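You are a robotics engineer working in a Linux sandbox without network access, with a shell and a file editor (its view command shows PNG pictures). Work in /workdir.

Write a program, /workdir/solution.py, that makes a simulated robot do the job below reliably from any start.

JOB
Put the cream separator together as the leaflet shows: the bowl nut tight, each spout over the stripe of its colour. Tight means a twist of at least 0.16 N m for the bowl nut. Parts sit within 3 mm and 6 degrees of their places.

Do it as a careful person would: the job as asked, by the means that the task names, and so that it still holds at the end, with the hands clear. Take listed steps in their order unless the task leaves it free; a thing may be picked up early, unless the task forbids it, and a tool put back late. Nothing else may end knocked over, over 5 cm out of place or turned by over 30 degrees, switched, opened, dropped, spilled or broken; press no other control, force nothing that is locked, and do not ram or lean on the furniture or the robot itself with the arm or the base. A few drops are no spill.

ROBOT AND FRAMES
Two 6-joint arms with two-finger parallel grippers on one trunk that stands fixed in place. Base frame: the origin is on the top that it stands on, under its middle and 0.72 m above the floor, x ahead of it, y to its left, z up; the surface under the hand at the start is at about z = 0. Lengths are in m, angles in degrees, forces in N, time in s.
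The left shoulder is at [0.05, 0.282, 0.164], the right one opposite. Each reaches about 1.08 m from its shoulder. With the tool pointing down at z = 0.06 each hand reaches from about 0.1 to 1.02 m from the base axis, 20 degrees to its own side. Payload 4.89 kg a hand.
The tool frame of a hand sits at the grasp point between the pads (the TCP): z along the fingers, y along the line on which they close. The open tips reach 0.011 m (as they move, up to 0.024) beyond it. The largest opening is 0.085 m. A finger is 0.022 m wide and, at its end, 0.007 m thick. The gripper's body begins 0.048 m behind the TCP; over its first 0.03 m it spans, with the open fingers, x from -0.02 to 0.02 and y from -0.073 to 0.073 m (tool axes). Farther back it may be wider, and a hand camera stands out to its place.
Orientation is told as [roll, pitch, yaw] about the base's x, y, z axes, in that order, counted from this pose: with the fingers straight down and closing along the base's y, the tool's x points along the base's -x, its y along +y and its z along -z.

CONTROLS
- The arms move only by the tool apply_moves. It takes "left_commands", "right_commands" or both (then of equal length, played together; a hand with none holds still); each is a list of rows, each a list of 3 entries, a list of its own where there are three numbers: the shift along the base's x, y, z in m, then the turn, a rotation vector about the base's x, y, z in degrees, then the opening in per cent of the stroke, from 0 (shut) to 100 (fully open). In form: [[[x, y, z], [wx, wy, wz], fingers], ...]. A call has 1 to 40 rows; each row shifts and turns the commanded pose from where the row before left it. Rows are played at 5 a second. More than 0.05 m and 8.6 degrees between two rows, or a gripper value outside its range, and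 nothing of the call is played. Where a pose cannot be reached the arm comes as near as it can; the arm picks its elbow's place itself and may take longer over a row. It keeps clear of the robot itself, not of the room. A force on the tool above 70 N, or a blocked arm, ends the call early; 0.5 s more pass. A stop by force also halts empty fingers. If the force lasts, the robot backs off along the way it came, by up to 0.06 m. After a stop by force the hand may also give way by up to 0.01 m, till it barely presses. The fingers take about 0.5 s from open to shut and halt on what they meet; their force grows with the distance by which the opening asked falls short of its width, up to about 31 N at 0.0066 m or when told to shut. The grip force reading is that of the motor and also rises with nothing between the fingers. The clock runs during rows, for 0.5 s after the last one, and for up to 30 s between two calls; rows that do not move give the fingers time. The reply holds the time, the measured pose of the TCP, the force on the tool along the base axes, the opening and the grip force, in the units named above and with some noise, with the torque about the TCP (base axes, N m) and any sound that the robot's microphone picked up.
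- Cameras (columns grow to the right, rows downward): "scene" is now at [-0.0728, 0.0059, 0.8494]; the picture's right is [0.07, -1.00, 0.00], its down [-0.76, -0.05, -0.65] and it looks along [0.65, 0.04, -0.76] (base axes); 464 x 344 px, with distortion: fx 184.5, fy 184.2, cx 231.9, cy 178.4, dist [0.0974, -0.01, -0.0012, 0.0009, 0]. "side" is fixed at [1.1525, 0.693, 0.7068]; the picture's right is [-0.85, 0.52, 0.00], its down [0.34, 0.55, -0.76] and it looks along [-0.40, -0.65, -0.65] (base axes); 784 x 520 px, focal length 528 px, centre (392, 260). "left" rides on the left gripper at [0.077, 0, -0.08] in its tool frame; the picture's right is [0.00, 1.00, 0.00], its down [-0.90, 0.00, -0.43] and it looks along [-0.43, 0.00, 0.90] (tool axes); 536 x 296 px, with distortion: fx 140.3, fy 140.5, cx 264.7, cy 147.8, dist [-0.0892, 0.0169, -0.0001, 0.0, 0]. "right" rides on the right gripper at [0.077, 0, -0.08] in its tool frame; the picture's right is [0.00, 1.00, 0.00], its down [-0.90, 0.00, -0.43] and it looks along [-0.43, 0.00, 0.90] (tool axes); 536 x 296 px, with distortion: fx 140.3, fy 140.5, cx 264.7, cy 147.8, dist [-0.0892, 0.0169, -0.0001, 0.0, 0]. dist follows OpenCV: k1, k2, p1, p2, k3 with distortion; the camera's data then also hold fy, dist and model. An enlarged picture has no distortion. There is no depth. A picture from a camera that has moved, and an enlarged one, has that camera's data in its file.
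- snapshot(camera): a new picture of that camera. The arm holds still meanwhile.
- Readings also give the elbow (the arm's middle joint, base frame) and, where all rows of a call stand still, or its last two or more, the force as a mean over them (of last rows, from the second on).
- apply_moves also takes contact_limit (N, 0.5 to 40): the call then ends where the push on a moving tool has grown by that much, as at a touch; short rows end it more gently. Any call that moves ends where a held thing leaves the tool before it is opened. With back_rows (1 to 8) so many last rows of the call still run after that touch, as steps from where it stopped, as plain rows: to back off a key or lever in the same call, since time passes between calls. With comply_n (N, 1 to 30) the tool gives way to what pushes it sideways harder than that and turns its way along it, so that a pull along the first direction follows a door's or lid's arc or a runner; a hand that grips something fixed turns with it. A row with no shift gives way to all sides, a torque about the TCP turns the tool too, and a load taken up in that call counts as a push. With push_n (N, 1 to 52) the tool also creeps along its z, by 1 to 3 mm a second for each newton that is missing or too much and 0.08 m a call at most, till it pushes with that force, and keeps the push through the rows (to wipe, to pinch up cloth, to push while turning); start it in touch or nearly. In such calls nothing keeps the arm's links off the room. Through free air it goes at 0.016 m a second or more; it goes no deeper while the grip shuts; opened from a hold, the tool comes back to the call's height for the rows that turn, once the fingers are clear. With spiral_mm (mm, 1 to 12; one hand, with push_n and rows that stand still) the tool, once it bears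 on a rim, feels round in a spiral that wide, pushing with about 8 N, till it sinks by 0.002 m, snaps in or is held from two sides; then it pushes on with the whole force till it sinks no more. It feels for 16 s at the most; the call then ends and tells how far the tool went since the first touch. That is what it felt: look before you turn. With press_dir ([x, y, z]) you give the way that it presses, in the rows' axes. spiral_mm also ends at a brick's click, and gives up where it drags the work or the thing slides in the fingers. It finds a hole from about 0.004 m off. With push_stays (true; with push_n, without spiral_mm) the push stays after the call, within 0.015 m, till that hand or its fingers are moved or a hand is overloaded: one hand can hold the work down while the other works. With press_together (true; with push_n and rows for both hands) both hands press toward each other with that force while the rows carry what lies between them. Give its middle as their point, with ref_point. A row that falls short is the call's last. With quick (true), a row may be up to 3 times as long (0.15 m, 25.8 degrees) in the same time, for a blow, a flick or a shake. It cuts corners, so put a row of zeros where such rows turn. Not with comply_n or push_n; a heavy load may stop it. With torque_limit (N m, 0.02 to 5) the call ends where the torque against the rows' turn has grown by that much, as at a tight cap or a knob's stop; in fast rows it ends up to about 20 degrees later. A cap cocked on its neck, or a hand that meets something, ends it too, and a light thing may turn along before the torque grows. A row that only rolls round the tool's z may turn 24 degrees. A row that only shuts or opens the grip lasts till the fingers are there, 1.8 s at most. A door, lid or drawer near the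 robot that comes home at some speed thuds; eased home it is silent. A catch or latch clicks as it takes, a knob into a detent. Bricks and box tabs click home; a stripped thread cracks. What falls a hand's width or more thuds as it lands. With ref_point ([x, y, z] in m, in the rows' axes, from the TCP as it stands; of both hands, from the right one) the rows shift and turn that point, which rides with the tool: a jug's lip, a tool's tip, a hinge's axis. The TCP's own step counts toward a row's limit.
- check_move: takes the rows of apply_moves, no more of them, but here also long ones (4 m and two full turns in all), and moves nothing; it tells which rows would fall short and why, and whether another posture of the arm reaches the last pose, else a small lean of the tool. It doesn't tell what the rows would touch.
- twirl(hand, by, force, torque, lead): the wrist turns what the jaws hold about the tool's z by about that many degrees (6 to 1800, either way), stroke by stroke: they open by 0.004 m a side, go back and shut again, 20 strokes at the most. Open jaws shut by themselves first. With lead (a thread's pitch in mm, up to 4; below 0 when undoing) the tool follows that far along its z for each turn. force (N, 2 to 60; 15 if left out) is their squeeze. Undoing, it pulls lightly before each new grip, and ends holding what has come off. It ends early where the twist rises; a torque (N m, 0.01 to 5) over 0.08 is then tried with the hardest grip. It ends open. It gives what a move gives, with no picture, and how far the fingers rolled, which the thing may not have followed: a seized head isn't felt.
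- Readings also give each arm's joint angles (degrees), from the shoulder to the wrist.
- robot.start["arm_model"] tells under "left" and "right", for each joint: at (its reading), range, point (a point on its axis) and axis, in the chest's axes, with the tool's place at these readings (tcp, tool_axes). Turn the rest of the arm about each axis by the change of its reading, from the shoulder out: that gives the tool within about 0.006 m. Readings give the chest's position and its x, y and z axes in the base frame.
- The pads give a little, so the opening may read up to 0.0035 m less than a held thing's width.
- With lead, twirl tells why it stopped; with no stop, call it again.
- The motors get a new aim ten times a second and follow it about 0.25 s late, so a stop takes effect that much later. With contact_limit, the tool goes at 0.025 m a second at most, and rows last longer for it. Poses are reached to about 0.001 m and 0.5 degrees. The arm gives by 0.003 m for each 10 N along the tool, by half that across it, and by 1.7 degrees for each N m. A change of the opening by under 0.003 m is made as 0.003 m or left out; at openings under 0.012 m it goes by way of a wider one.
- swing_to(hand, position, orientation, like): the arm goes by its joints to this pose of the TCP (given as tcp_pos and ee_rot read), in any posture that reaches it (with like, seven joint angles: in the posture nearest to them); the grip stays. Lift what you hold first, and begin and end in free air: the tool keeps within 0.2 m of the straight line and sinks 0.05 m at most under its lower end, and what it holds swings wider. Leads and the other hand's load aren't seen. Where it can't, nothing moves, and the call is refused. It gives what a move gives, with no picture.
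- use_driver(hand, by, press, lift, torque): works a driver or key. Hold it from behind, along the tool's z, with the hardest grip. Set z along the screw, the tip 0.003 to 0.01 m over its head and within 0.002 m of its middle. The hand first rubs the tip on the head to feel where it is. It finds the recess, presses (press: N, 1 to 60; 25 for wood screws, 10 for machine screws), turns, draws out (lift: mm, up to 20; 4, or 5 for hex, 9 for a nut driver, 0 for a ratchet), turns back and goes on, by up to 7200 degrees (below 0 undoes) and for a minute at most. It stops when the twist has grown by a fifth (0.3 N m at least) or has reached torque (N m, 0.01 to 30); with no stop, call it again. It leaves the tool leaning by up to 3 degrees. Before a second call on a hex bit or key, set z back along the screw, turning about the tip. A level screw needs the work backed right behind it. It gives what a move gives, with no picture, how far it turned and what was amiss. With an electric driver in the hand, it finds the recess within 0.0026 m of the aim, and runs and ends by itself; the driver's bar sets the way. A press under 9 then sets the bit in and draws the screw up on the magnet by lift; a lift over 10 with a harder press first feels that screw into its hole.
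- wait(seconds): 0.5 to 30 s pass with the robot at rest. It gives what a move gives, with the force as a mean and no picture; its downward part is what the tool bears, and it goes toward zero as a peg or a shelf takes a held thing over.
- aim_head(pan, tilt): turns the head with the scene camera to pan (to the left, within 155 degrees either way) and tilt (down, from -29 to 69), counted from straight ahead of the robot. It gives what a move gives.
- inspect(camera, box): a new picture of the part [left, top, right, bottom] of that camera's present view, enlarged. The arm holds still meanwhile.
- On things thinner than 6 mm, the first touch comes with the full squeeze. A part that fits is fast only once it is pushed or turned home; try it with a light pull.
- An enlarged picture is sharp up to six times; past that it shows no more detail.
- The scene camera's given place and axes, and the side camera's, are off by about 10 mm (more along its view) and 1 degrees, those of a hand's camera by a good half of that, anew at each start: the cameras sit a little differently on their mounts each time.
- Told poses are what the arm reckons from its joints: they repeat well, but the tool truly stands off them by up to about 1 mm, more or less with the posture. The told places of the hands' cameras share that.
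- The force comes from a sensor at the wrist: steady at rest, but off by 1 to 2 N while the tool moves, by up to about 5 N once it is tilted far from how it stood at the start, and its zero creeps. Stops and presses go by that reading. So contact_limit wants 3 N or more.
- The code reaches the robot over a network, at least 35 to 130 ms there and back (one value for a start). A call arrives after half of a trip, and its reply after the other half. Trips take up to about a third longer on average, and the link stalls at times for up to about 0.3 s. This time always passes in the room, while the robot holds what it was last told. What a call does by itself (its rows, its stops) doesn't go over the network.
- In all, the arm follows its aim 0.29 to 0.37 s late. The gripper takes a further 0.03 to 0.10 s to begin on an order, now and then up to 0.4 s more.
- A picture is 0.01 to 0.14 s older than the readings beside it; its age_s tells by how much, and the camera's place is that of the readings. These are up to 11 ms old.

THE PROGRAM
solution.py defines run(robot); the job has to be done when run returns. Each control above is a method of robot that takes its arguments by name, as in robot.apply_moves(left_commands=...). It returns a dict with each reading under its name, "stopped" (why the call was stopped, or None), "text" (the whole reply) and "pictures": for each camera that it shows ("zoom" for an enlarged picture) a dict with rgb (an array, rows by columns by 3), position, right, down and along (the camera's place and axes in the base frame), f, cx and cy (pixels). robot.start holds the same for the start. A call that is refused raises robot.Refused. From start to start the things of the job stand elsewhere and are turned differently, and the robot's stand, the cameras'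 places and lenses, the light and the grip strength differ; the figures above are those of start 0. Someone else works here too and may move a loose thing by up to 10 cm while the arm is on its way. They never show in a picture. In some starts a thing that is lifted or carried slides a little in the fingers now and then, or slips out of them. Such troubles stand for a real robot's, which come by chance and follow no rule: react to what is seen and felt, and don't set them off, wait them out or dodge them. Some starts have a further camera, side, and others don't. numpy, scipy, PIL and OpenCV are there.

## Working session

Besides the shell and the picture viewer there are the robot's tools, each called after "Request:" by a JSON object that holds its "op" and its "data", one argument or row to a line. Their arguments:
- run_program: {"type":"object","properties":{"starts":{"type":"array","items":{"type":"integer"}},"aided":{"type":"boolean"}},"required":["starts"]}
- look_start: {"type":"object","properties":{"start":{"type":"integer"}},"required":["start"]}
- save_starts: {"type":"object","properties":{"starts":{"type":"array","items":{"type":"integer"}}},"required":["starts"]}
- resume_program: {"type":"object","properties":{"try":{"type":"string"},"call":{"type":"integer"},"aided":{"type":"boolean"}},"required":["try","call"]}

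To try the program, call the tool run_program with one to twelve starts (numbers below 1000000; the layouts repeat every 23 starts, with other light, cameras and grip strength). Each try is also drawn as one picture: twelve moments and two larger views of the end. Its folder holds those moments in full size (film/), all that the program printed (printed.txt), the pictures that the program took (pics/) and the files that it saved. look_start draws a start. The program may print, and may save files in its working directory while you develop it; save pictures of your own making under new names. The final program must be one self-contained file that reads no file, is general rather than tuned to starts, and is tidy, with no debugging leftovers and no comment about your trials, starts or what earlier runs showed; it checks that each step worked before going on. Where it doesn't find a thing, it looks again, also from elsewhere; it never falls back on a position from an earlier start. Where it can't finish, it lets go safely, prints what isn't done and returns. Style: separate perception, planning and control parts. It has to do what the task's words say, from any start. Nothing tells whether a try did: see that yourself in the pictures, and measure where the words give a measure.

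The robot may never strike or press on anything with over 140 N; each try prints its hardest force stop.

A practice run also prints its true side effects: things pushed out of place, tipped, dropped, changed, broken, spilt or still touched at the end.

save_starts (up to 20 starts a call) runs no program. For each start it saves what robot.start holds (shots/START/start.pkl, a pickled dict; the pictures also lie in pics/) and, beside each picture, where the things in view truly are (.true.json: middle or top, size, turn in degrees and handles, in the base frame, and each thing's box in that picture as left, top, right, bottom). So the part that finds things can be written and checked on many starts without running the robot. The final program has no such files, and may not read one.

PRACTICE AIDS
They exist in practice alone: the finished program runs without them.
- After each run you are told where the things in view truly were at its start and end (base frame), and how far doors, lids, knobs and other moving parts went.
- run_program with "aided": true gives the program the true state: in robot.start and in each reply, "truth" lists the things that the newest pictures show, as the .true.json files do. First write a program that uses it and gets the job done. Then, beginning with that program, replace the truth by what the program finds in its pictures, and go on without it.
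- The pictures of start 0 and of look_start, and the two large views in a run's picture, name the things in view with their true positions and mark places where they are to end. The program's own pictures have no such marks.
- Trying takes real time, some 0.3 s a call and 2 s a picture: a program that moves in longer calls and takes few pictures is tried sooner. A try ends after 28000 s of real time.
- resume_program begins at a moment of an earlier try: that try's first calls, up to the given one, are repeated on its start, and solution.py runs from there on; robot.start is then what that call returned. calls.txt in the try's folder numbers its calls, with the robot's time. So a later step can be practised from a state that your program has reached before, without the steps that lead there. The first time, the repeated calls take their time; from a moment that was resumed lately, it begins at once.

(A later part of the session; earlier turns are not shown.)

```bash
cd /workdir; cat src/40_scene* src/50_arm*
```

```text
# --------------------------------------------------------------------------- perception: the scene

SEEN = 0.24
ENOUGH_EDGE = 25
STRIPE_WIDTH = 32
STRIPE_RINGS = ((0.0595, 0.063, 2), (0.058, 0.066, 1.5), (0.053, 0.0702, 0), (0.0505, 0.0702, 0))


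@dataclass(eq=False)
class Thing:
    """A thing where it was last seen. It is lost once a picture shows that it is no longer there.
    Its misses are the tool's poses in grips that failed."""
    kind: Kind
    pose: Pose
    lost: bool = False
    misses: list = field(default_factory=list)

    @property
    def solid(self):
        return self.kind.shape, self.pose

    @property
    def middle(self):
        return self.pose.out(self.kind.body.middle)

    @property
    def points(self):
        return self.pose.out(self.kind.shape.skin)

    def clashes(self, other):
        """Whether the two cannot both be where they are thought to be."""
        apart = gap(self.middle, other.middle)
        return apart < 0.012 or (apart < 0.25 and other.kind.shape.distance(
            other.pose.into(self.pose.out(self.kind.body.skin))).min() < -0.0015)


def hues(colours):
    logs = np.log(colours + 8)
    return logs[..., [0, 2]] - logs[..., [1]]


def framing(views, point):
    return [view for view in views if view.frames(point, -15)] or views


def lying(shape, middle, direction, tilt):
    R = turn("z", direction) @ turn("y", tilt)
    return Pose(middle - R @ shape.middle, R)


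def squared(kind, pose):
    """The same pose, with a turn about the part's own axis that does not depend on how it was found."""
    if kind.has_tube:
        return pose
    if pose.tilt < 45:
        return Pose(pose.p, between(UP, pose.axis))
    return Pose(pose.p, turn("z", heading(pose.axis)) @ turn("y", pose.tilt))


def rest_leeway(kind, pose):
    return spread(4, 6, 6) if pose.tilt > 1 else spread((4, 4, 1.2 * (kind is not dasher)), 0, 4 * kind.has_tube)


def rated(views, kind, found, others=()):
    """A fit whose support also counts how well the colour matches, and that each piece is there."""
    support, pose = found.support, found.pose
    for part in kind.shape.parts if len(kind.shape.pieces) > 1 else ():
        piece = fit(views, part, pose, spread(0.2), [(kind.shape, pose), *others], reach=0.0005)
        if piece.count > found.count / 5:
            support = min(support, np.sqrt(found.support * piece.support))
    colours = np.vstack([view.colours(kind.shape, pose, others) for view in views])
    off = np.linalg.norm(np.median(hues(colours), axis=0) - kind.hue) if len(colours) else 1.0
    return Fit(squared(kind, pose), support * np.exp(-0.5 * (max(0.0, off - 0.12) / 0.14) ** 2), found.count)


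def fit_standing(views, kind, rough):
    """The fit of an upright thing near a rough pose; of a spout, with the tube where the pictures show it."""
    leeway = rest_leeway(kind, rough)
    if kind.has_tube:
        place = fit(views, kind.body, rough, leeway, reach=0.004).pose.p
        rough = max((Pose(place, turn("z", yaw)) for yaw in range(0, 360, 2)),
                    key=lambda at: scan(views, kind.shape.parts[1], at, np.zeros((1, 3)), 0.003, [(kind.shape, at)])[0])
    return fit(views, kind.shape, rough, leeway, reach=0.004)


def fit_lying_stopper(views, rough):
    """The fit of the stopper near a rough pose: on the board, on the table or across the board's edge."""
    middle = rough.out(STOPPER.middle) * [1, 1, 0]
    poses = [lying(STOPPER, middle + UP * height, heading(rough.axis) + off, tilt) for off in (-6, 0, 6, 174, 180, 186)
             for tilt, height in ((84, 0.009), (84, 0.019), (75, 0.015), (95, 0.015))]
    return locate(views, STOPPER, poses, (0.02, 0.02, 0), rest_leeway(stopper, rough), step=0.002)


def find_leaflet(views):
    """The fit of the leaflet on its easel."""
    poses = [Pose((0.55, -0.35, -0.001), turn("z", yaw) @ turn("y", -29.3)) for yaw in range(-12, 13, 4)]
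    shifts = lattice((0.12, 0.25, 0), 0.005)
    scores = np.array([scan(views, LEAFLET, pose, shifts, 0.005) for pose in poses])
    k, j = np.unravel_index(scores.argmax(), scores.shape)
    poses = [Pose(poses[k].p + shifts[j], turn("z", yaw) @ poses[k].R) for yaw in range(-5, 6)]
    return locate(views, LEAFLET, poses, (0.02, 0.02, 0), spread((10, 10, 0), 0, 3))


def find_stripes(views, stand, solids):
    """The headings of the blue and the yellow stripe on the stand's red shoulder, or None."""
    outward = np.array([level(degrees) for degrees in range(360)])
    fading, blueness = np.zeros((2, 360)), np.zeros((2, 360))
    for view, (radius, height, slope) in product(views, STRIPE_RINGS):
        points, normals = stand.p + outward * radius + UP * height, unit(outward * slope + UP)
        shown = view.visible(points + normals * 0.001, normals, solids)
        shown &= (unit(view.camera.p - points) * normals).sum(1) > 0.2
        red, blue = hues(sample(view.rgb, view.project(points))).T
        blueness += [blue * shown, shown]
        for k in (1, 2, 3):
            both = np.roll(shown, k) & np.roll(shown, -k)
            fading += [(np.roll(red, k) - np.roll(red, -k)) * both, both]
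    fading, blueness = (total / np.maximum(count, 1) for total, count in (fading, blueness))
    sides = np.maximum([np.roll(fading, STRIPE_WIDTH // 2), -np.roll(fading, -STRIPE_WIDTH // 2)], 0)
    scores = np.sqrt(sides.prod(0))
    first = scores.argmax()
    second = (scores * (np.abs(wrap(np.arange(360) - first)) > STRIPE_WIDTH)).argmax()
    (less, yellow), (more, blue) = sorted((np.roll(blueness, 12 - k)[:25].mean(), k) for k in (first, second))
    return {milk_spout: blue, cream_spout: yellow} if scores[second] > 0.07 and more - less > 0.08 else None


def find_held(views, thing, tool, held_point, others):
    """The fit of a thing in the fingers, which may have slid there or turned about the held point."""
    frame = Pose(tool.out(held_point), tool.R)
    for span, swings in ((0.005, (-4, 0, 4)), (0.016, range(-30, 31, 6))):
        poses = [frame * Pose(R=turn("y", swing)) * frame.inverse() * thing.pose for swing in swings]
        found = locate(views, thing.kind.shape, poses, (span,) * 3, spread((3, 1.5, 3), (2.5, 5), 3), others, frame)
        if found.support > 1.5 * SEEN:
            break
    return found


class Scene:
    """What is known of the table: the loose things, the stack from the stand up, and what never moves."""

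    def __init__(self):
        self.loose, self.stack, self.perches, self.furniture = [], [], [], {}
        self.board, self.spots, self.stripes = None, [], None

    def solids(self, *without):
        return self.perches + [thing.solid for thing in self.stack + self.loose if thing not in without]

    def is_free(self, thing, but=None):
        return not any(thing.clashes(other) for other in self.stack + self.loose if other is not but and not other.lost)

    def lacks(self, kind):
        return sum(thing.kind is kind for thing in self.loose + self.stack) < kind.count

    def candidates(self, views, kind, region, heights=(), but=None):
        """The likeliest free places of a kind of thing in a region, the best first."""
        choices = [[Pose(UP * height)] for height in {kind.height, *heights}]
        if kind is stopper:
            choices.append([lying(STOPPER, UP * 0.015, direction, 84) for direction in range(0, 360, 15)])
        found = []
        for rests in choices:
            wanted = kind.count + 5 + len(rests) // 3
            for rough in sweep(views, kind.body, rests, region, wanted, lambda pose: self.is_free(Thing(kind, pose), but)):
                near = framing(views, rough.out(kind.body.middle))
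                one = fit_lying_stopper(near, rough) if rough.tilt > 45 else fit_standing(near, kind, rough)
                found.append(rated(near, kind, one))
        return sorted(found, key=lambda one: -one.support)

    def add_loose(self, views, kinds, region):
        """Adds the things of some kinds that the pictures show and that are not known yet."""
        offers = [(found, kind) for kind in kinds if self.lacks(kind) for found in self.candidates(views, kind, region)]
        for found, kind in sorted(offers, key=lambda offer: -offer[0].support):
            thing = Thing(kind, found.pose)
            if found.support > SEEN and self.lacks(kind) and self.is_free(thing):
                self.loose.append(thing)
                if kind.perch:
                    self.perches.append((kind.perch, Pose((*thing.pose.p[:2], BOARD))))

    def mark_stand(self, views, region):
        """Whether one of the pictures, which need not agree closely, shows the stand; it then begins the stack."""
        fits = [found for view in views for found in self.candidates([view], base, region)[:1] if found.count > 6 * ENOUGH_EDGE]
        best = max(fits, key=lambda found: found.support, default=None)
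        if best and best.support > 1.3 * SEEN:
            self.stack = [Thing(base, Pose((*best.pose.p[:2], BOARD)))]
        return bool(self.stack)

    def mark_dasher(self, views, region):
        """Whether the pictures show the dasher in a region."""
        found = [found for found in self.candidates(views, dasher, region)[:1] if found.support > SEEN]
        if found:
            self.furniture[DASHER_BLADES] = found[0].pose
        return bool(found)

    def mark_leaflet(self, views):
        """Whether the pictures show the leaflet standing."""
        found = views and find_leaflet(views)
        if found and found.support > SEEN:
            self.furniture[LEAFLET_ROOM] = found.pose
        return LEAFLET_ROOM in self.furniture

    def mark_board(self):
        """Takes the ground between the things for the board, and keeps the arms off the rest of the table."""
        places = np.array([thing.pose.p for thing in self.stack + self.loose])
        outline = cv2.convexHull(places[:, :2].astype(np.float32))
        self.spots = [spot for spot in self.stack[0].pose.p + lattice((0.5, 0.8, 0), 0.03)
                      if cv2.pointPolygonTest(outline, spot[:2].tolist(), True) > 0.015]
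        self.board = Block(places.min(0) - [0.15, 0.08, 0], places.max(0) + [0.08, 0.1, 0])
        for low, high in (((0.135, -0.19, 0), (0.33, 0.3, 0.125)), ((0.3, self.board.high[1] + 0.05, 0), (1.1, 1.2, 0.16))):
            self.furniture[Shape(Block(low, high), spacing=0.1)] = Pose()

    def confirm(self, views, thing, span=0.008):
        """Whether the pictures show a thing near its place, which is then set right; None if they can't tell."""
        kind, others = thing.kind, self.solids(thing)
        found = locate(views, kind.shape, [thing.pose], (span, span, 0), rest_leeway(kind, thing.pose), others)
        if found.count < ENOUGH_EDGE:
            return None
        found = rated(views, kind, found, others)
        if found.support > SEEN:
            thing.pose = found.pose
        return bool(found.support > SEEN)

    def search(self, views, thing, region):
        """Whether the pictures show a lost thing somewhere in a region, where it is then taken to be."""
        best = Fit(thing.pose, SEEN, 0)
        for found in self.candidates(views, thing.kind, region, (0.0, BOARD), thing):
            there = Thing(thing.kind, found.pose)
            found.support *= 0.7 ** sum(gap(there.middle, miss.p) < 0.03 for miss in thing.misses)
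            if found.support > best.support and self.is_free(there, thing):
                best = found
        thing.pose, thing.lost = best.pose, not best.count
        return not thing.lost

    def sight_stack(self, views, mouth, others):
        """Whether the pictures show the stack round a point near its place, which is then set right."""
        origin = self.stack[0].pose
        shape = Shape(*((solid, origin.inverse() * thing.pose * place)
                        for thing in self.stack for solid, place in thing.kind.shape.pieces), spacing=0.02)
        found = locate(views, shape, [origin], (0.004, 0.004, 0), spread((1.5, 1.5, 0.7)), others, Pose(mouth))
        if found.count < ENOUGH_EDGE or found.support < SEEN:
            return False
        for thing in self.stack:
            thing.pose = thing.pose.shifted(found.pose.p - origin.p)
        return True

    def take_seat(self, views, thing, step):
        """Whether the pictures show a thing on its seat; it then joins the stack. Else it is taken to be
        where they show it, or lost."""
        kind, seat = thing.kind, self.seat(step)
        found = locate(views, kind.shape, [seat.raised(0.007)], (0.002, 0.002, 0.009),
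                       spread((1.2, 1.2, 4), 4, 4 * kind.has_tube), self.solids(thing))
        pose, height = squared(kind, found.pose), found.pose.p[2] - seat.p[2]
        thing.lost = found.support < SEEN or height < (-0.0018 if self.stack[-1].kind is kind else -0.005)
        thing.pose = seat if thing.lost else pose
        askew = max(pose.tilt, abs(wrap(pose.yaw - seat.yaw)))
        if thing.lost or height > step.doubt or gap(pose.p, seat.p) > 0.002 or askew > 3.5:
            return False
        thing.pose = Pose(seat.p, turn("z", pose.yaw))
        self.loose.remove(thing)
        self.stack.append(thing)
        return True

    def seat(self, step):
        """The pose that a step's part is to end in."""
        onto = next(thing for thing in self.stack if thing.kind is step.onto)
        yaw = self.stripes[step.kind] if step.kind.has_tube else 0
        return Pose((*onto.pose.p[:2], self.stack[0].pose.p[2] + step.seat), turn("z", yaw))

    def part(self, step):
        """The loose thing that a step is to be done with, or None."""
        things = [thing for thing in self.loose if thing.kind is step.kind]
        return min(things, key=lambda thing: (thing.lost, gap(thing.pose.p, self.stack[0].pose.p)), default=None)

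    def ahead(self, step):
        """The scene as it will be when a step's turn has come."""
        later = copy(self)
        later.stack = list(self.stack)
        for earlier in STEPS[len(self.stack) - 1:STEPS.index(step)]:
            later.loose = [thing for thing in later.loose if thing is not later.part(earlier)]
            later.stack.append(Thing(earlier.kind, later.seat(earlier)))
        return later
# --------------------------------------------------------------------------- planning: the arms

SPARE_REACH = 0.008


class Arm:
    """The kinematics of one arm with its elbow up, measured off the robot's own model. Its berth is
    the extra room that its links are given."""

    def __init__(self, model, chest):
        point, axis = np.array(model["point"]) + chest, np.array(model["axis"])
        self.root, side = point[0], axis[1]
        centre = point[5] + axis[5] * ((point[6] - point[5]) @ axis[5])
        flat = point - np.outer((point - self.root) @ side, side)
        self.upper, self.fore = np.linalg.norm(flat[3] - flat[1]), np.linalg.norm(flat[4] - flat[3])
        self.upper_offset, self.fore_offset, self.offset = (np.array([point[1], point[3], centre]) - self.root) @ side
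        self.wrist = np.linalg.norm(centre - point[5])
        self.hand = np.linalg.norm(np.array(model["tcp"]) + chest - centre)
        self.roll_range = model["range"][6][1] - 5
        self.berth = 0.0

    def bearing(self, tool):
        """The heading of the arm's plane with the tool at that pose."""
        centre = tool.p - tool.axis * self.hand - self.root
        return heading(centre) - np.degrees(np.arcsin(np.clip(self.offset / np.hypot(*centre[:2]), -1, 1)))

    def posture(self, tool):
        """The links as (one end, other end, radius), the wrist's roll and the reach that is left."""
        bearing = self.bearing(tool)
        out, side = level(bearing), level(bearing + 90)
        centre = tool.p - tool.axis * self.hand
        across = np.cross(tool.axis, side)
        forward = unit(across)
        wrist = centre - forward * self.wrist
        target = wrist - side * self.offset - self.root
        span = np.linalg.norm(target)
        spare = self.upper + self.fore - span if np.linalg.norm(across) > 0.4 and span > 0.3 else -1.0
        opening = np.arccos(np.clip((self.upper ** 2 + span ** 2 - self.fore ** 2) / (2 * self.upper * span), -1, 1))
        rise = np.arctan2(target[2], target @ out) + opening
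        elbow = self.root + self.upper * (out * np.cos(rise) + UP * np.sin(rise))
        inner = side * np.sign(self.offset)
        bulge = elbow - 0.025 * unit(elbow - self.root) + side * self.upper_offset
        cuff = self.root + target + side * self.fore_offset
        links = [(self.root + side * self.upper_offset, elbow + side * self.upper_offset, 0.056),
                 (bulge + inner * 0.01, bulge - inner * 0.02, 0.080),
                 (elbow + side * self.upper_offset + inner * 0.02, elbow, 0.062),
                 (elbow + side * self.fore_offset, cuff, 0.045),
                 (cuff, cuff, 0.066),
                 (self.root + target - inner * 0.02, wrist, 0.047),
                 (wrist - forward * 0.02, centre, 0.047),
                 (centre - tool.axis * 0.02, tool.p - tool.axis * 0.125, 0.047)]
        roll = np.degrees(np.arctan2(-tool.R[:, 1] @ forward, tool.R[:, 1] @ np.cross(forward, tool.axis)))
        return links, roll, spare

    def strain(self, tool):
        """A cost for a pose that grows as the arm nears the end of its reach or of its roll."""
        _, roll, spare = self.posture(tool)
        if spare < SPARE_REACH or abs(roll) > self.roll_range - 8:
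            return np.inf
        return max(0.0, 1 - spare / 0.05) * 2 + (roll / self.roll_range) ** 4

    def glide(self, a, b, shift=0.045, swing=8.0):
        """Tool poses after a up to b, turning the way round that the wrist's range allows."""
        ends = np.array([tool_angles(a.R), tool_angles(b.R)])
        for angles, tool in zip(ends, (a, b)):
            straight = self.bearing(tool) + self.posture(tool)[1]
            angles[0] = straight + wrap(angles[0] - straight)
        turning = np.linalg.norm(ends[1] - ends[0])
        count = max(1, int(np.ceil(max(np.linalg.norm(b.p - a.p) / shift, turning / swing) - 1e-9)))
        return [Pose(a.p + (b.p - a.p) * s, tool_axes(*(ends[0] + (ends[1] - ends[0]) * s)))
                for s in np.arange(1, count + 1) / count]
```

```bash
cd /workdir; cat src/55_room* src/60_plan*
```

```text
# --------------------------------------------------------------------------- planning: free space

CLOSE, WIDE = 0.002, 0.014
TRAVEL_FLOOR = 0.10


@lru_cache(maxsize=None)
def gripper_points(millimetres):
    """Points on the gripper at an opening, each with the room that it needs beyond that of the pads."""
    blocks = finger_blocks(millimetres * MM) + HOUSING
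    skins = [block.surface(0.005 if k < 4 else 0.009)[0] for k, block in enumerate(blocks)]
    needs = [np.full(len(skin), 0.0 if k < 4 else 0.002 if k < 11 else 0.005) for k, skin in enumerate(skins)]
    return np.vstack(skins), np.concatenate(needs)


def link_balls(links):
    """Balls, as centres and radii, that fill an arm's links."""
    chains = [np.linspace(a, b, int(np.linalg.norm(b - a) / 0.025) + 2) for a, b, _ in links]
    return np.vstack(chains), np.concatenate([np.full(len(chain), link[2]) for chain, link in zip(chains, links)])


def load_points(shape, held):
    """Some points on a shape that is held at a pose in the tool's frame."""
    return held.out(shape.skin[::len(shape.skin) // 500 + 1])


class Room:
    """What one arm has to keep clear of: solids as (shape, pose), the table top and the other arm's links.
    It travels above all that stands loose on the table, since that may have been moved."""

    def __init__(self, arm, solids, other):
        self.arm, self.solids, self.other = arm, solids, link_balls(other)

    def _clearance(self, points, needs, enough, floor):
        least = min(enough, (points[:, 2] - needs).min() - floor)
        low, high = points.min(0) - needs.max() - enough, points.max(0) + needs.max() + enough
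        for shape, pose in self.solids:
            if least < 0:
                break
            middle = pose.out(shape.middle)
            if (middle > low - shape.radius).all() and (middle < high + shape.radius).all():
                inside = pose.into(points)
                reach = (needs + least)[:, None]
                near = ((inside > shape.bounds.low - reach) & (inside < shape.bounds.high + reach)).all(1)
                if near.any():
                    least = min(least, (shape.distance(inside[near]) - needs[near]).min())
        return least

    def arm_room(self, tool, enough=CLOSE):
        """The least free space round the arm's links; -1 if the arm can't be there."""
        links, roll, spare = self.arm.posture(tool)
        if spare < SPARE_REACH or abs(roll) > self.arm.roll_range:
            return -1.0
        centres, radii = link_balls(links)
        apart = np.linalg.norm(centres[:, None] - self.other[0], axis=2) - radii[:, None] - self.other[1]
        return self._clearance(centres, radii + self.arm.berth, enough, BOARD) if apart.min() > WIDE else -1.0

    def clearance(self, tool, width, load=None, enough=WIDE, floor=0.0):
        """The least free space round the gripper and the points that it carries; -1 if the arm can't be there."""
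        if self.arm_room(tool) < CLOSE:
            return -1.0
        points, needs = gripper_points(round(width / MM))
        if load is not None:
            points, needs = np.vstack([points, load]), np.pad(needs, (0, len(load)))
        return self._clearance(tool.out(points), needs, enough, floor)

    def roomy(self, tool, width, load=None, margin=WIDE):
        """Whether the hand can travel through a pose."""
        return self.clearance(tool, width, load, margin, TRAVEL_FLOOR) >= margin

    def hover(self, tool, width, is_good, way=UP):
        """The nearest good pose on a free straight way off a pose, or None."""
        for far in np.arange(0.008, 0.25, 0.008):
            there = tool.shifted(way * far)
            if self.clearance(there, width, None, CLOSE) < CLOSE:
                break
            if far > 0.03 and is_good(there):
                return there
        return None

    def above(self, tool, widths, load):
        """The lowest pose at or over a pose through which the hand can travel with its fingers at these widths."""
        poses = (tool.raised(rise) for rise in np.arange(0, 0.25, 0.008))
        return next((at for at in poses if all(self.roomy(at, width, load, WIDE - 0.002) for width in widths)), None)

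    def passable(self, a, b, width, load):
        """Whether the straight way between two poses is free; its start is taken for granted."""
        path = self.arm.glide(a, b, 0.018, 8.0)
        return all(self.roomy(tool, width, load, WIDE - 0.003) for tool in path[::-4] + path)

    def route(self, a, b, width, load=None):
        """The corners of a short free way from a to b, or None."""
        nodes = [end.raised(rise) for end in (a, b) for rise in (0.04, 0.09, 0.15, 0.23)]
        halfway = self.arm.glide(a, b)
        for tool, (pull, inward), height in product((a, halfway[len(halfway) // 2], b), ((0.08, 0), (0.2, 0), (0.15, 0.12)),
                                                    (0.2, 0.3, 0.42)):
            shift = -level(self.arm.bearing(tool)) * pull - [0, inward * np.sign(self.arm.root[1]), 0]
            nodes.append(Pose([*(tool.p + shift)[:2], height], tool.R))
        if self.passable(a, b, width, load):
            return [b]
        nodes = [b, a] + [node for node in nodes if self.roomy(node, width, load)]
        queue, came = [(0.0, 0.0, 1, 1)], {}
        while queue:
            _, cost, k, last = heapq.heappop(queue)
            if k in came or (k != last and not self.passable(nodes[last], nodes[k], width, load)):
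                continue
            came[k] = last
            if k == 0:
                corners = []
                while k != 1:
                    corners, k = [nodes[k], *corners], came[k]
                return corners
            for j in set(range(len(nodes))) - set(came):
                further = cost + np.linalg.norm(nodes[j].p - nodes[k].p) + 0.05
                heapq.heappush(queue, (further + np.linalg.norm(nodes[j].p - b.p), further, j, k))
        return None

    def vantage(self, camera, target, distance, turned):
        """A free pose of the open hand from which its camera looks down on the target, and how far it
        leans for that; or None. The hand is turned so far from the arm's bearing."""
        bearing = self.arm.bearing(Pose(target, DOWN))
        for lean, sideways in [(0, 0), *product((12, 24, 36), (0, -50, 50))]:
            R = spin(level(bearing + sideways - 90) * np.radians(lean)) @ tool_axes(bearing + turned)
            tool = Pose(target - R @ (turn("y", -15) @ UP * distance + camera.p), R)
            if self.roomy(tool, STROKE):
                return tool, lean
        return None
# --------------------------------------------------------------------------- planning: grips and transfers

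OTHER = {"left": "right", "right": "left"}
PARKS = {"left": Pose((0.45, 0.32, 0.43), DOWN), "right": Pose((0.45, -0.29, 0.43), DOWN)}


@dataclass
class Stop:
    """A pose of the tool at a part, and the pose off it where its free travel ends and begins.
    The part has some drop left from there."""
    tool: Pose
    hover: Pose
    drop: float = 0.0
    cost: float = 0.0


@dataclass
class Transfer:
    """How a hand takes a thing from a start to a goal, which is a step's seat if a step is given.
    The hold is the tool's pose in the thing's frame."""
    side: str
    grip: Grip
    point: np.ndarray
    hold: Pose
    pick: Stop
    place: Stop
    start: Pose
    goal: Pose
    step: Step


class Planner:
    """Chooses hands, grips and poses. While one hand works, the other is taken to be at its stand."""

    def __init__(self, scene, arms, stands=PARKS):
        self.scene, self.arms, self.stands = scene, arms, stands

    def beside(self, side, tool):
        """A planner for the time that one hand stays at a pose."""
        return Planner(self.scene, self.arms, {**self.stands, side: tool})

    def room(self, side, without=None, plus=()):
        other = self.stands[OTHER[side]]
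        solids = self.scene.solids(without) + [*self.scene.furniture.items(), (OPEN_HAND, other), *plus]
        return Room(self.arms[side], solids, self.arms[OTHER[side]].posture(other)[0])

    def stop(self, side, thing, grip, pose, hold, drop=0.0):
        """The stop at which the hand takes or leaves a thing that is at a pose, or None. It may leave it
        up to some drop higher, where the fingers have room."""
        bare, full = self.room(side, thing), self.room(side, thing, [(thing.kind.shape, pose)])
        floor = min(pose.out(thing.kind.shape.skin)[:, 2].min(), BOARD) - 0.0025
        for rise in np.arange(0, drop + 1e-6, 0.002):
            tool = (pose * hold).raised(rise)
            if all(bare.clearance(tool, width, None, CLOSE, floor) >= CLOSE for width in (grip.opening, grip.width)):
                break
        else:
            return None
        load = load_points(thing.kind.shape, hold.inverse())
        hover = bare.hover(tool, grip.opening, lambda at: bare.roomy(at, grip.width, load) and full.roomy(at, grip.opening))
        tight = 2 - (bare.clearance(tool.raised(0.006), grip.opening, None, 0.01) + bare.arm_room(tool, 0.01)) / 0.01
        return hover and Stop(tool, hover, rise, 2 * tight + 20 * rise)

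    @staticmethod
    def holds(kind, final, spacing):
        """Ways to hold a kind of thing as (cost, grip, pitch, its holds all round)."""
        for rank, grip in enumerate(kind.grips):
            for (order, pitch), wall in product(enumerate(grip.pitches), (1, -1) if grip.radius else (1,)):
                holds = [grip.tool(azimuth, pitch, wall) for azimuth in range(0, 360, spacing)
                         if not kind.has_tube or abs(wrap(azimuth + 90 * wall)) > 40]
                if grip.fits or not final:
                    yield 1.5 * rank + 0.2 * order, grip, pitch, holds

    def transfer(self, thing, start, goal, step=None):
        """The best way to take a thing from a start to a goal in one grip, or None. Grips like those
        that have missed are the last choice."""
        return self._transfer(thing, start, goal, step, 15) or self._transfer(thing, start, goal, step, 6)

    def _transfer(self, thing, start, goal, step, spacing):
        queue, ways, stops = [], [], {}
        for side, (cost, grip, pitch, holds) in product(self.arms, list(self.holds(thing.kind, step, spacing))):
            arm, screw = self.arms[side], step.screw if step else 0
            picks = [arm.strain(start * hold) + 3 * sum(np.trace(tool.R.T @ start.R @ hold.R) > 2.3 for tool in thing.misses)
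                     for hold in holds]
            places = [arm.strain(goal * hold) if arm.posture(goal * hold)[1] - screw > -arm.roll_range else np.inf
                      for hold in holds]
            for (i, first), (j, second) in product(enumerate(picks), enumerate(places)):
                if first + second < np.inf and (i == j or not thing.kind.has_tube and goal.tilt < 45):
                    turning = np.arccos(np.clip((start * holds[i]).R[:, 1] @ (goal * holds[j]).R[:, 1], -1, 1))
                    queue.append((cost + first + second + 0.15 * turning, len(ways), i, j, False))
            ways.append((side, grip, pitch, holds))
        heapq.heapify(queue)
        routes = 0
        while queue and routes < 6:
            cost, way, i, j, checked = heapq.heappop(queue)
            side, grip, pitch, holds = ways[way]
            for key, pose, drop in (((way, i, 0), start, 0.0), ((way, j, 1), goal, grip.drop)):
                if key not in stops:
                    stops[key] = self.stop(side, thing, grip, pose, holds[key[1]], drop)
                if not stops[key]:
                    break
            else:
                pick, place = stops[way, i, 0], stops[way, j, 1]
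                if not checked:
                    heapq.heappush(queue, (cost + pick.cost + place.cost, way, i, j, True))
                    continue
                routes += 1
                if self.room(side, thing).route(pick.hover, place.hover, grip.width,
                                                load_points(thing.kind.shape, holds[i].inverse())):
                    turned = goal * holds[j] * holds[i].inverse()
                    return Transfer(side, grip, grip.point(pitch), holds[i], pick, place, start, turned, step)
        return None

    def free_rests(self, thing):
        """Poses in which a thing can be set down on the board, at a few spots with the most room round them."""
        others = [other for other in self.scene.solids(thing)]
        spots = np.array(self.scene.spots)
        room = np.min([shape.distance(pose.into(spots + UP * 0.012)) for shape, pose in others], axis=0)
        far = np.linalg.norm(spots - self.scene.stack[0].pose.p + [0.1, 0, 0], axis=1)
        chosen = []
        for spot in spots[np.argsort(0.2 * far - np.minimum(room, thing.kind.shape.radius + 0.02))]:
            if len(chosen) < 4 and all(gap(spot, other) > 0.1 for other in chosen):
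                chosen.append(spot)
        for spot, direction in product(chosen, (180, 90, 270, 0) if thing.kind.has_tube or thing.kind is stopper else (0,)):
            pose = Pose(spot, turn("z", direction))
            if thing.kind is stopper:
                pose = lying(STOPPER, spot + UP * 0.009, direction, 84)
            points = pose.out(thing.kind.shape.skin)
            if min(shape.distance(at.into(points)).min() for shape, at in others) > 0.008:
                yield pose

    def fitting(self, thing, step, start=None):
        """The way to take a thing to its seat in one grip when its step's turn has come, or None."""
        then = self.scene.ahead(step)
        return Planner(then, self.arms).transfer(thing, start or thing.pose, then.seat(step), step)

    def relay(self, thing, step):
        """The way to move a thing to a place on the board from which it can be fitted, or None."""
        for rest in self.free_rests(thing):
            first = self.transfer(thing, thing.pose, rest)
            if first and self.fitting(thing, step, start=rest):
                return first
        return None

    def refuge(self, thing, way):
        """The way to set down a thing that is held: where it was taken from, or else elsewhere on the board."""
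        origin = [way.start] if way.start.p[2] < 0.04 else []
        for rest, turned in product([*origin, *self.free_rests(thing)], (0, 45, -45, 90, -90, 135, -135, 180)):
            goal = rest if thing.kind.has_tube else rest * Pose(R=turn("z", turned))
            place = self.stop(way.side, thing, way.grip, goal, way.hold, way.grip.drop)
            if place:
                return replace(way, place=place, goal=goal, step=None)
        return None

    def tightening(self, nut_thing, hood_thing):
        """The hand that holds the hood, its stop there and the other hand's stop at the nut; or None."""
        options = []
        for side, arm in self.arms.items():
            nut_hold = nut.grips[0].tool(self.arms[OTHER[side]].bearing(Pose(nut_thing.pose.p, DOWN)), 0)
            lowest = (Pose(nut_thing.pose.p) * nut_hold).raised(-NUT_RUN)
            room = self.beside(OTHER[side], lowest).room(side, None, [(TURNING_HAND, lowest)])
            for azimuth, pitch in product(range(0, 360, 6), HOOD_HOLD.pitches):
                tool = Pose(hood_thing.pose.p) * HOOD_HOLD.tool(azimuth, pitch)
                if arm.strain(tool) < np.inf and room.clearance(tool, STROKE, None, CLOSE) >= CLOSE:
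                    options.append((arm.strain(tool) - 100 * room.arm_room(tool, 0.02), side, tool, nut_hold))
        for _, side, tool, nut_hold in sorted(options, key=lambda option: option[0]):
            room, then = self.room(side), self.beside(side, tool)
            ways = (unit(UP - tool.axis * slant) for slant in (0, 0.7))
            hover = next(filter(None, (room.hover(tool, STROKE, lambda at: room.roomy(at, STROKE), way) for way in ways)), None)
            turner = hover and then.stop(OTHER[side], nut_thing, nut.grips[0], Pose(nut_thing.pose.p), nut_hold)
            if turner and room.route(PARKS[side], hover, STROKE) and then.room(OTHER[side]).route(
                    PARKS[OTHER[side]], turner.hover, nut.grips[0].opening):
                return side, Stop(tool, hover), turner
        return None
```

```bash
cd /workdir; cat src/70_hand* src/75_crew*
```

```text
# --------------------------------------------------------------------------- control: one hand

TOUCH = 4.0


class Trouble(Exception):
    """Something went otherwise than planned."""


class Hand:
    """An arm with its gripper and camera. While it holds a thing, held is that thing's pose in the tool's frame."""

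    def __init__(self, robot, side, readings):
        self.robot, self.side, self.readings = robot, side, readings
        self.arm = Arm(readings["arm_model"][side], np.array(readings["chest position"]))
        self.lens = readings["pictures"][side]
        self.told_camera = self.pose.inverse() * View(self.lens).told
        self.mount, self.opening = Pose(), STROKE
        self.thing = self.held = self.way = None

    def reading(self, name):
        return np.array(self.readings[f"{self.side}_{name}"])

    @property
    def pose(self):
        turned = Rotation.from_euler("xyz", self.reading("ee_rot"), degrees=True).as_matrix()
        return Pose(self.reading("tcp_pos"), turned @ DOWN)

    @property
    def width(self):
        return float(self.reading("gripper_width"))

    @property
    def load(self):
        return load_points(self.thing.kind.shape, self.held) if self.thing else None

    def call(self, control, **arguments):
        try:
            reply = getattr(self.robot, control)(**arguments)
        except self.robot.Refused as refusal:
            raise Trouble(f"the robot refused {control}: {refusal}") from refusal
        self.readings.update(reply)
        if self.thing:
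            self.thing.pose = self.pose * self.held
        return reply

    def send(self, poses, **limits):
        rows = [[(b.p - a.p).tolist(), Rotation.from_matrix(b.R @ a.R.T).as_rotvec(degrees=True).tolist(),
                 100 * self.opening / STROKE] for a, b in zip(poses, poses[1:])]
        return self.call("apply_moves", **{f"{self.side}_commands": rows}, **limits)

    @property
    def leans(self):
        return any("leant" in line and self.side in line for line in self.readings["text"].splitlines())

    def shy_back(self, poses):
        """Goes back along the poses that the hand came by, and gives the arm a wider berth from now on."""
        reached = int(np.argmin([self.pose.apart(pose) for pose in poses]))
        self.send([self.pose, *self.path(poses[reached::-1], 0.05, 0)[:40]])
        self.arm.berth += 0.005

    def play(self, path, **limits):
        """Moves through the poses of a path, one to a row. Returns whether a limit ended it."""
        poses = [self.pose, *path]
        for first in range(0, len(path), 40):
            leant, stretch = self.leans, poses[first:first + 41]
            reply = self.send(stretch, **limits)
            if self.thing and not self.grips(self.way.grip, 0.005):
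                self.thing.lost, self.thing = True, None
                raise Trouble("it slipped out of the fingers")
            if self.leans and not leant:
                self.shy_back(stretch)
                raise Trouble(f"the {self.side} arm brushed against something")
            if reply["stopped"] and limits and "asked" in reply["stopped"]:
                return True
            if reply["stopped"] or "out of reach" in reply["text"]:
                raise Trouble(f"the {self.side} arm stopped short: {reply['stopped'] or 'out of reach'}")
        return False

    def path(self, goals, step, pause):
        """The poses along straight lines from goal to goal, with some rows at rest at each corner."""
        path = [self.pose]
        for goal in goals:
            path += path[-1:] * pause * (len(path) > 1) + self.arm.glide(path[-1], goal, step)
        return path[1:] + path[-1:]

    def go(self, *goals, step=0.045):
        self.play(self.path(goals, step, 2))

    def feel(self, *goals):
        """Moves slowly, and returns whether it touched something on its way."""
        return self.play(self.path(goals, 0.005, 1), contact_limit=TOUCH)

    def rise(self, height):
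        self.go(self.pose.raised(height), step=0.02)

    def roll(self, degrees, lead=0.0, step=20, **limits):
        """Turns about the upright, rising by a lead for each turn. Returns whether a limit ended it."""
        start, count = self.pose, int(abs(degrees) / step - 1e-6) + 1
        path = [Pose(start.p + UP * lead * turned / 360, turn("z", turned) @ start.R)
                for turned in np.linspace(0, degrees, count + 1)[1:]]
        return self.play(path, **limits)

    def fingers(self, opening):
        if opening != self.opening:
            self.opening = opening
            self.play([self.pose])

    def grips(self, grip, tolerance=0.003):
        """Whether the fingers stand as they do on a part in that grip."""
        return max(0.0015, grip.width - tolerance - 0.001) < self.width < grip.width + tolerance

    @property
    def twist(self):
        """The torque with which the tool is turned back about the upright."""
        return float(self.reading("moment")[2])

    def pictures(self, *groups):
        """An enlarged picture of each group of points that is in the camera's view."""
        views = []
        for points in groups:
            q = (self.pose * self.told_camera * self.mount).into(points)
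            flat, (k1, k2) = q[:, :2] / np.maximum(q[:, 2:], 0.02), self.lens.get("dist", (0, 0))[:2]
            square = np.minimum((flat ** 2).sum(1, keepdims=True), 5)
            uv = flat * (1 + k1 * square + k2 * square ** 2) * self.lens["f"] + [self.lens["cx"], self.lens["cy"]]
            size = np.shape(self.lens["rgb"])[1::-1]
            low, high = np.clip(uv.min(0) - 5, 0, size), np.clip(uv.max(0) + 6, 0, size)
            if (high - low).min() >= 10 and q[:, 2].max() > 0.02:
                reply = self.call("inspect", camera=self.side, box=[int(x) for x in (*low, *high)])
                views.append(View(reply["pictures"]["zoom"], self.mount, self.pose, self.width))
        return views
# --------------------------------------------------------------------------- control: travelling and looking

SHOULDER_LOOKOUTS = (Pose((0.34, -0.15, 0.38), tool_axes(-100, 12)), Pose((0.36, -0.2, 0.36), tool_axes(-60, 0)))
LEAFLET_LOOKOUTS = (Pose((0.62, -0.28, 0.38), tool_axes(165, 15)), Pose((0.68, -0.22, 0.36), tool_axes(150, 20)))
BY_SHOULDER = Block((0.14, -0.42, 0.1), (0.30, -0.1, 0.16))
BY_LEAFLET = Block((0.35, -0.75, 0), (0.7, 0.1, 0.28))
TABLE = Block((0.46, -0.68, 0), (1.04, 0.55, 0.05))
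STRIPS = (("right", -0.30, -0.44), ("right", -0.12, -0.12), ("left", 0.06, 0.06), ("left", 0.33, 0.33))
TILES = ((0.64, 0.34, 5, (0.62, 0.80)), (0.84, 0.30, 20, (0.90,)))
CALIBRATION = ((0, 0.27), (-120, 0.17), (0, 0.16), (120, 0.17), (160, 0.25))


class Crew:
    """The two hands on their ways through free space."""

    def __init__(self, robot, scene):
        readings = dict(robot.start)
        self.hands = {side: Hand(robot, side, readings) for side in OTHER}
        self.planner = Planner(scene, {side: hand.arm for side, hand in self.hands.items()})

    def travel(self, hand, goal, opening=None):
        """Takes a hand to a pose, or as low over it as there is room. Returns whether there was a way."""
        other = self.hands[OTHER[hand.side]]
        room, load = self.planner.beside(other.side, other.pose).room(hand.side, hand.thing), hand.load
        width = opening or hand.width
        start, end = room.above(hand.pose, {hand.width, width}, load), room.above(goal, {width}, load)
        corners = start and end and room.route(start, end, width, load)
        if not corners:
            return False
        if start.p[2] > hand.pose.p[2]:
            hand.go(start, step=0.02)
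        hand.fingers(opening or hand.opening)
        hand.go(*corners)
        return True

    def is_parked(self, side):
        return np.linalg.norm(self.hands[side].pose.p - PARKS[side].p) < 0.005

    def park(self, side):
        return self.is_parked(side) or self.travel(self.hands[side], PARKS[side])

    def bring(self, side, goal, opening=STROKE):
        """Parks the other hand and takes this one to a pose. Returns whether there was a way."""
        return self.park(OTHER[side]) and self.travel(self.hands[side], goal, opening)


class Scout:
    """Takes the pictures that keep the scene up to date."""

    def __init__(self, crew, scene):
        self.crew, self.scene = crew, scene

    def views_from(self, side, lookout, *groups):
        return self.crew.hands[side].pictures(*groups) if self.crew.bring(side, lookout) else []

    def views_of(self, points, target, distance, turned, sides=OTHER):
        """A picture of some points, by the hand that looks down best on a target; none if neither gets there."""
        offers = []
        for side in sides:
            vantage = self.crew.planner.room(side).vantage(self.crew.hands[side].told_camera, target, distance, turned)
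            if vantage:
                offers.append((vantage[1] + 15 * self.crew.is_parked(side), side, vantage[0]))
        views = (self.views_from(side, tool, points) for _, side, tool in sorted(offers))
        return next(filter(None, views), [])

    def survey(self, offset=0.0):
        """Pictures of the whole table, for each hand."""
        views = {side: [] for side in OTHER}
        for (side, y, strip), (x, z, pitch, tiles) in product(STRIPS, TILES):
            groups = [Block((tile - 0.11, strip - 0.19, 0), (tile + 0.11, strip + 0.19, 0.05)).corners for tile in tiles]
            views[side] += self.views_from(side, Pose((x, y + offset, z), tool_axes(0, pitch)), *groups)
        return views

    def find_furniture(self):
        """Finds what stands in the right arm's way, and returns the pictures of the dasher and of the leaflet."""
        dasher_views, leaflet_views = [], []
        for lookout in SHOULDER_LOOKOUTS:
            dasher_views += self.views_from("right", lookout, BY_SHOULDER.corners)
            if self.scene.mark_dasher(dasher_views, BY_SHOULDER):
                break
        for lookout in LEAFLET_LOOKOUTS:
            leaflet_views += self.views_from("right", lookout, BY_LEAFLET.corners)
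            if self.scene.mark_leaflet(leaflet_views):
                return dasher_views, leaflet_views
        raise Trouble("the leaflet does not stand in sight, and may lie on the parts")

    def calibrate(self, hand):
        """Finds how a hand's camera sits, from pictures of the stand; returns those."""
        stand, views = self.scene.stack[0], []
        points = drum(stand.pose.p - UP * 0.005, 0.085, 0.09)
        for turned, distance in CALIBRATION:
            views += self.views_of(points, stand.pose.p + UP * 0.07, distance, turned, [hand.side])
        if len(views) < 3:
            raise Trouble(f"the {hand.side} hand cannot look at the stand from all sides")
        hand.mount, stand.pose = calibrate(views, BASE, stand.pose, hand.mount)
        return views

    def take_stock(self):
        """Finds the furniture, the stand with its stripes, and the parts."""
        scene, hands = self.scene, self.crew.hands
        for hand in hands.values():
            hand.rise(0.39 - hand.pose.p[2])
        dasher_views, leaflet_views = self.find_furniture()
        views = {side: [] for side in OTHER}
        for offset in (0.0, 0.05):
            views = {side: views[side] + more for side, more in self.survey(offset).items()}
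            if scene.mark_stand(views["left"] + views["right"], TABLE):
                break
        else:
            raise Trouble("the stand is not in sight")
        close = self.calibrate(hands["left"]) + self.calibrate(hands["right"])
        for side, group in (*views.items(), ("right", dasher_views + leaflet_views)):
            for view in group:
                view.mount(hands[side].mount)
        scene.mark_dasher(dasher_views, BY_SHOULDER)
        scene.mark_leaflet(leaflet_views)
        scene.add_loose(views["left"] + views["right"], ON_BOARD, TABLE)
        scene.mark_board()
        scene.add_loose(views["left"] + views["right"], [stopper], scene.board)
        scene.stripes = find_stripes(close, scene.stack[0].pose, scene.solids())
        for turned in (60, -60, 150):
            if not scene.stripes:
                close += self.views_of(scene.stack[0].points, scene.stack[0].middle, 0.2, turned)
                scene.stripes = find_stripes(close, scene.stack[0].pose, scene.solids())
        if not scene.stripes:
            raise Trouble("the stripes on the stand cannot be made out")

    def find(self, thing):
        """Looks for a lost thing: round its last place from several sides, then all over the table."""
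        spot, views = thing.middle * [1, 1, 0], []
        near = Block(spot - [0.14, 0.14, 0], spot + [0.14, 0.14, 0.05])
        for turned in (0, 120, -120):
            views += self.views_of(near.corners, spot, 0.3, turned)
            if len(views) > 1 and self.scene.search(views, thing, near):
                return
        self.scene.search(sum(self.survey().values(), views), thing, TABLE)

    def part(self, step):
        """The thing that a step is to be done with; it is looked for if its place is not known."""
        if not self.scene.part(step):
            self.scene.add_loose(sum(self.survey(0.05).values(), []), [step.kind], TABLE)
        thing = self.scene.part(step)
        if thing and thing.lost:
            self.find(thing)
        if not thing or thing.lost:
            raise Trouble("it is not in sight")
        return thing

    def check(self, hand, thing):
        """Sets a thing's place right by a close picture; it must still be there."""
        if self.scene.confirm(hand.pictures(thing.points), thing) is False:
            thing.lost = True
            raise Trouble(f"the {thing.kind.name} is not where it was")

    def check_round(self, hand, thing):
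        """Makes sure, from where a hand is, that the things round a thing have not been moved."""
        views = hand.pictures(drum(thing.middle * [1, 1, 0], 0.18, 0.05))
        for other in self.scene.loose:
            if other is not thing and not other.lost and gap(other.middle, thing.middle) < 0.19:
                place = other.pose
                if self.scene.confirm(views, other) is False and self.scene.confirm(hand.pictures(other.points), other) is False:
                    other.lost = True
                    self.find(other)
                    raise Trouble(f"the {other.kind.name} has been moved")
                if gap(other.pose.p, place.p) < 0.004:
                    other.pose = place
```

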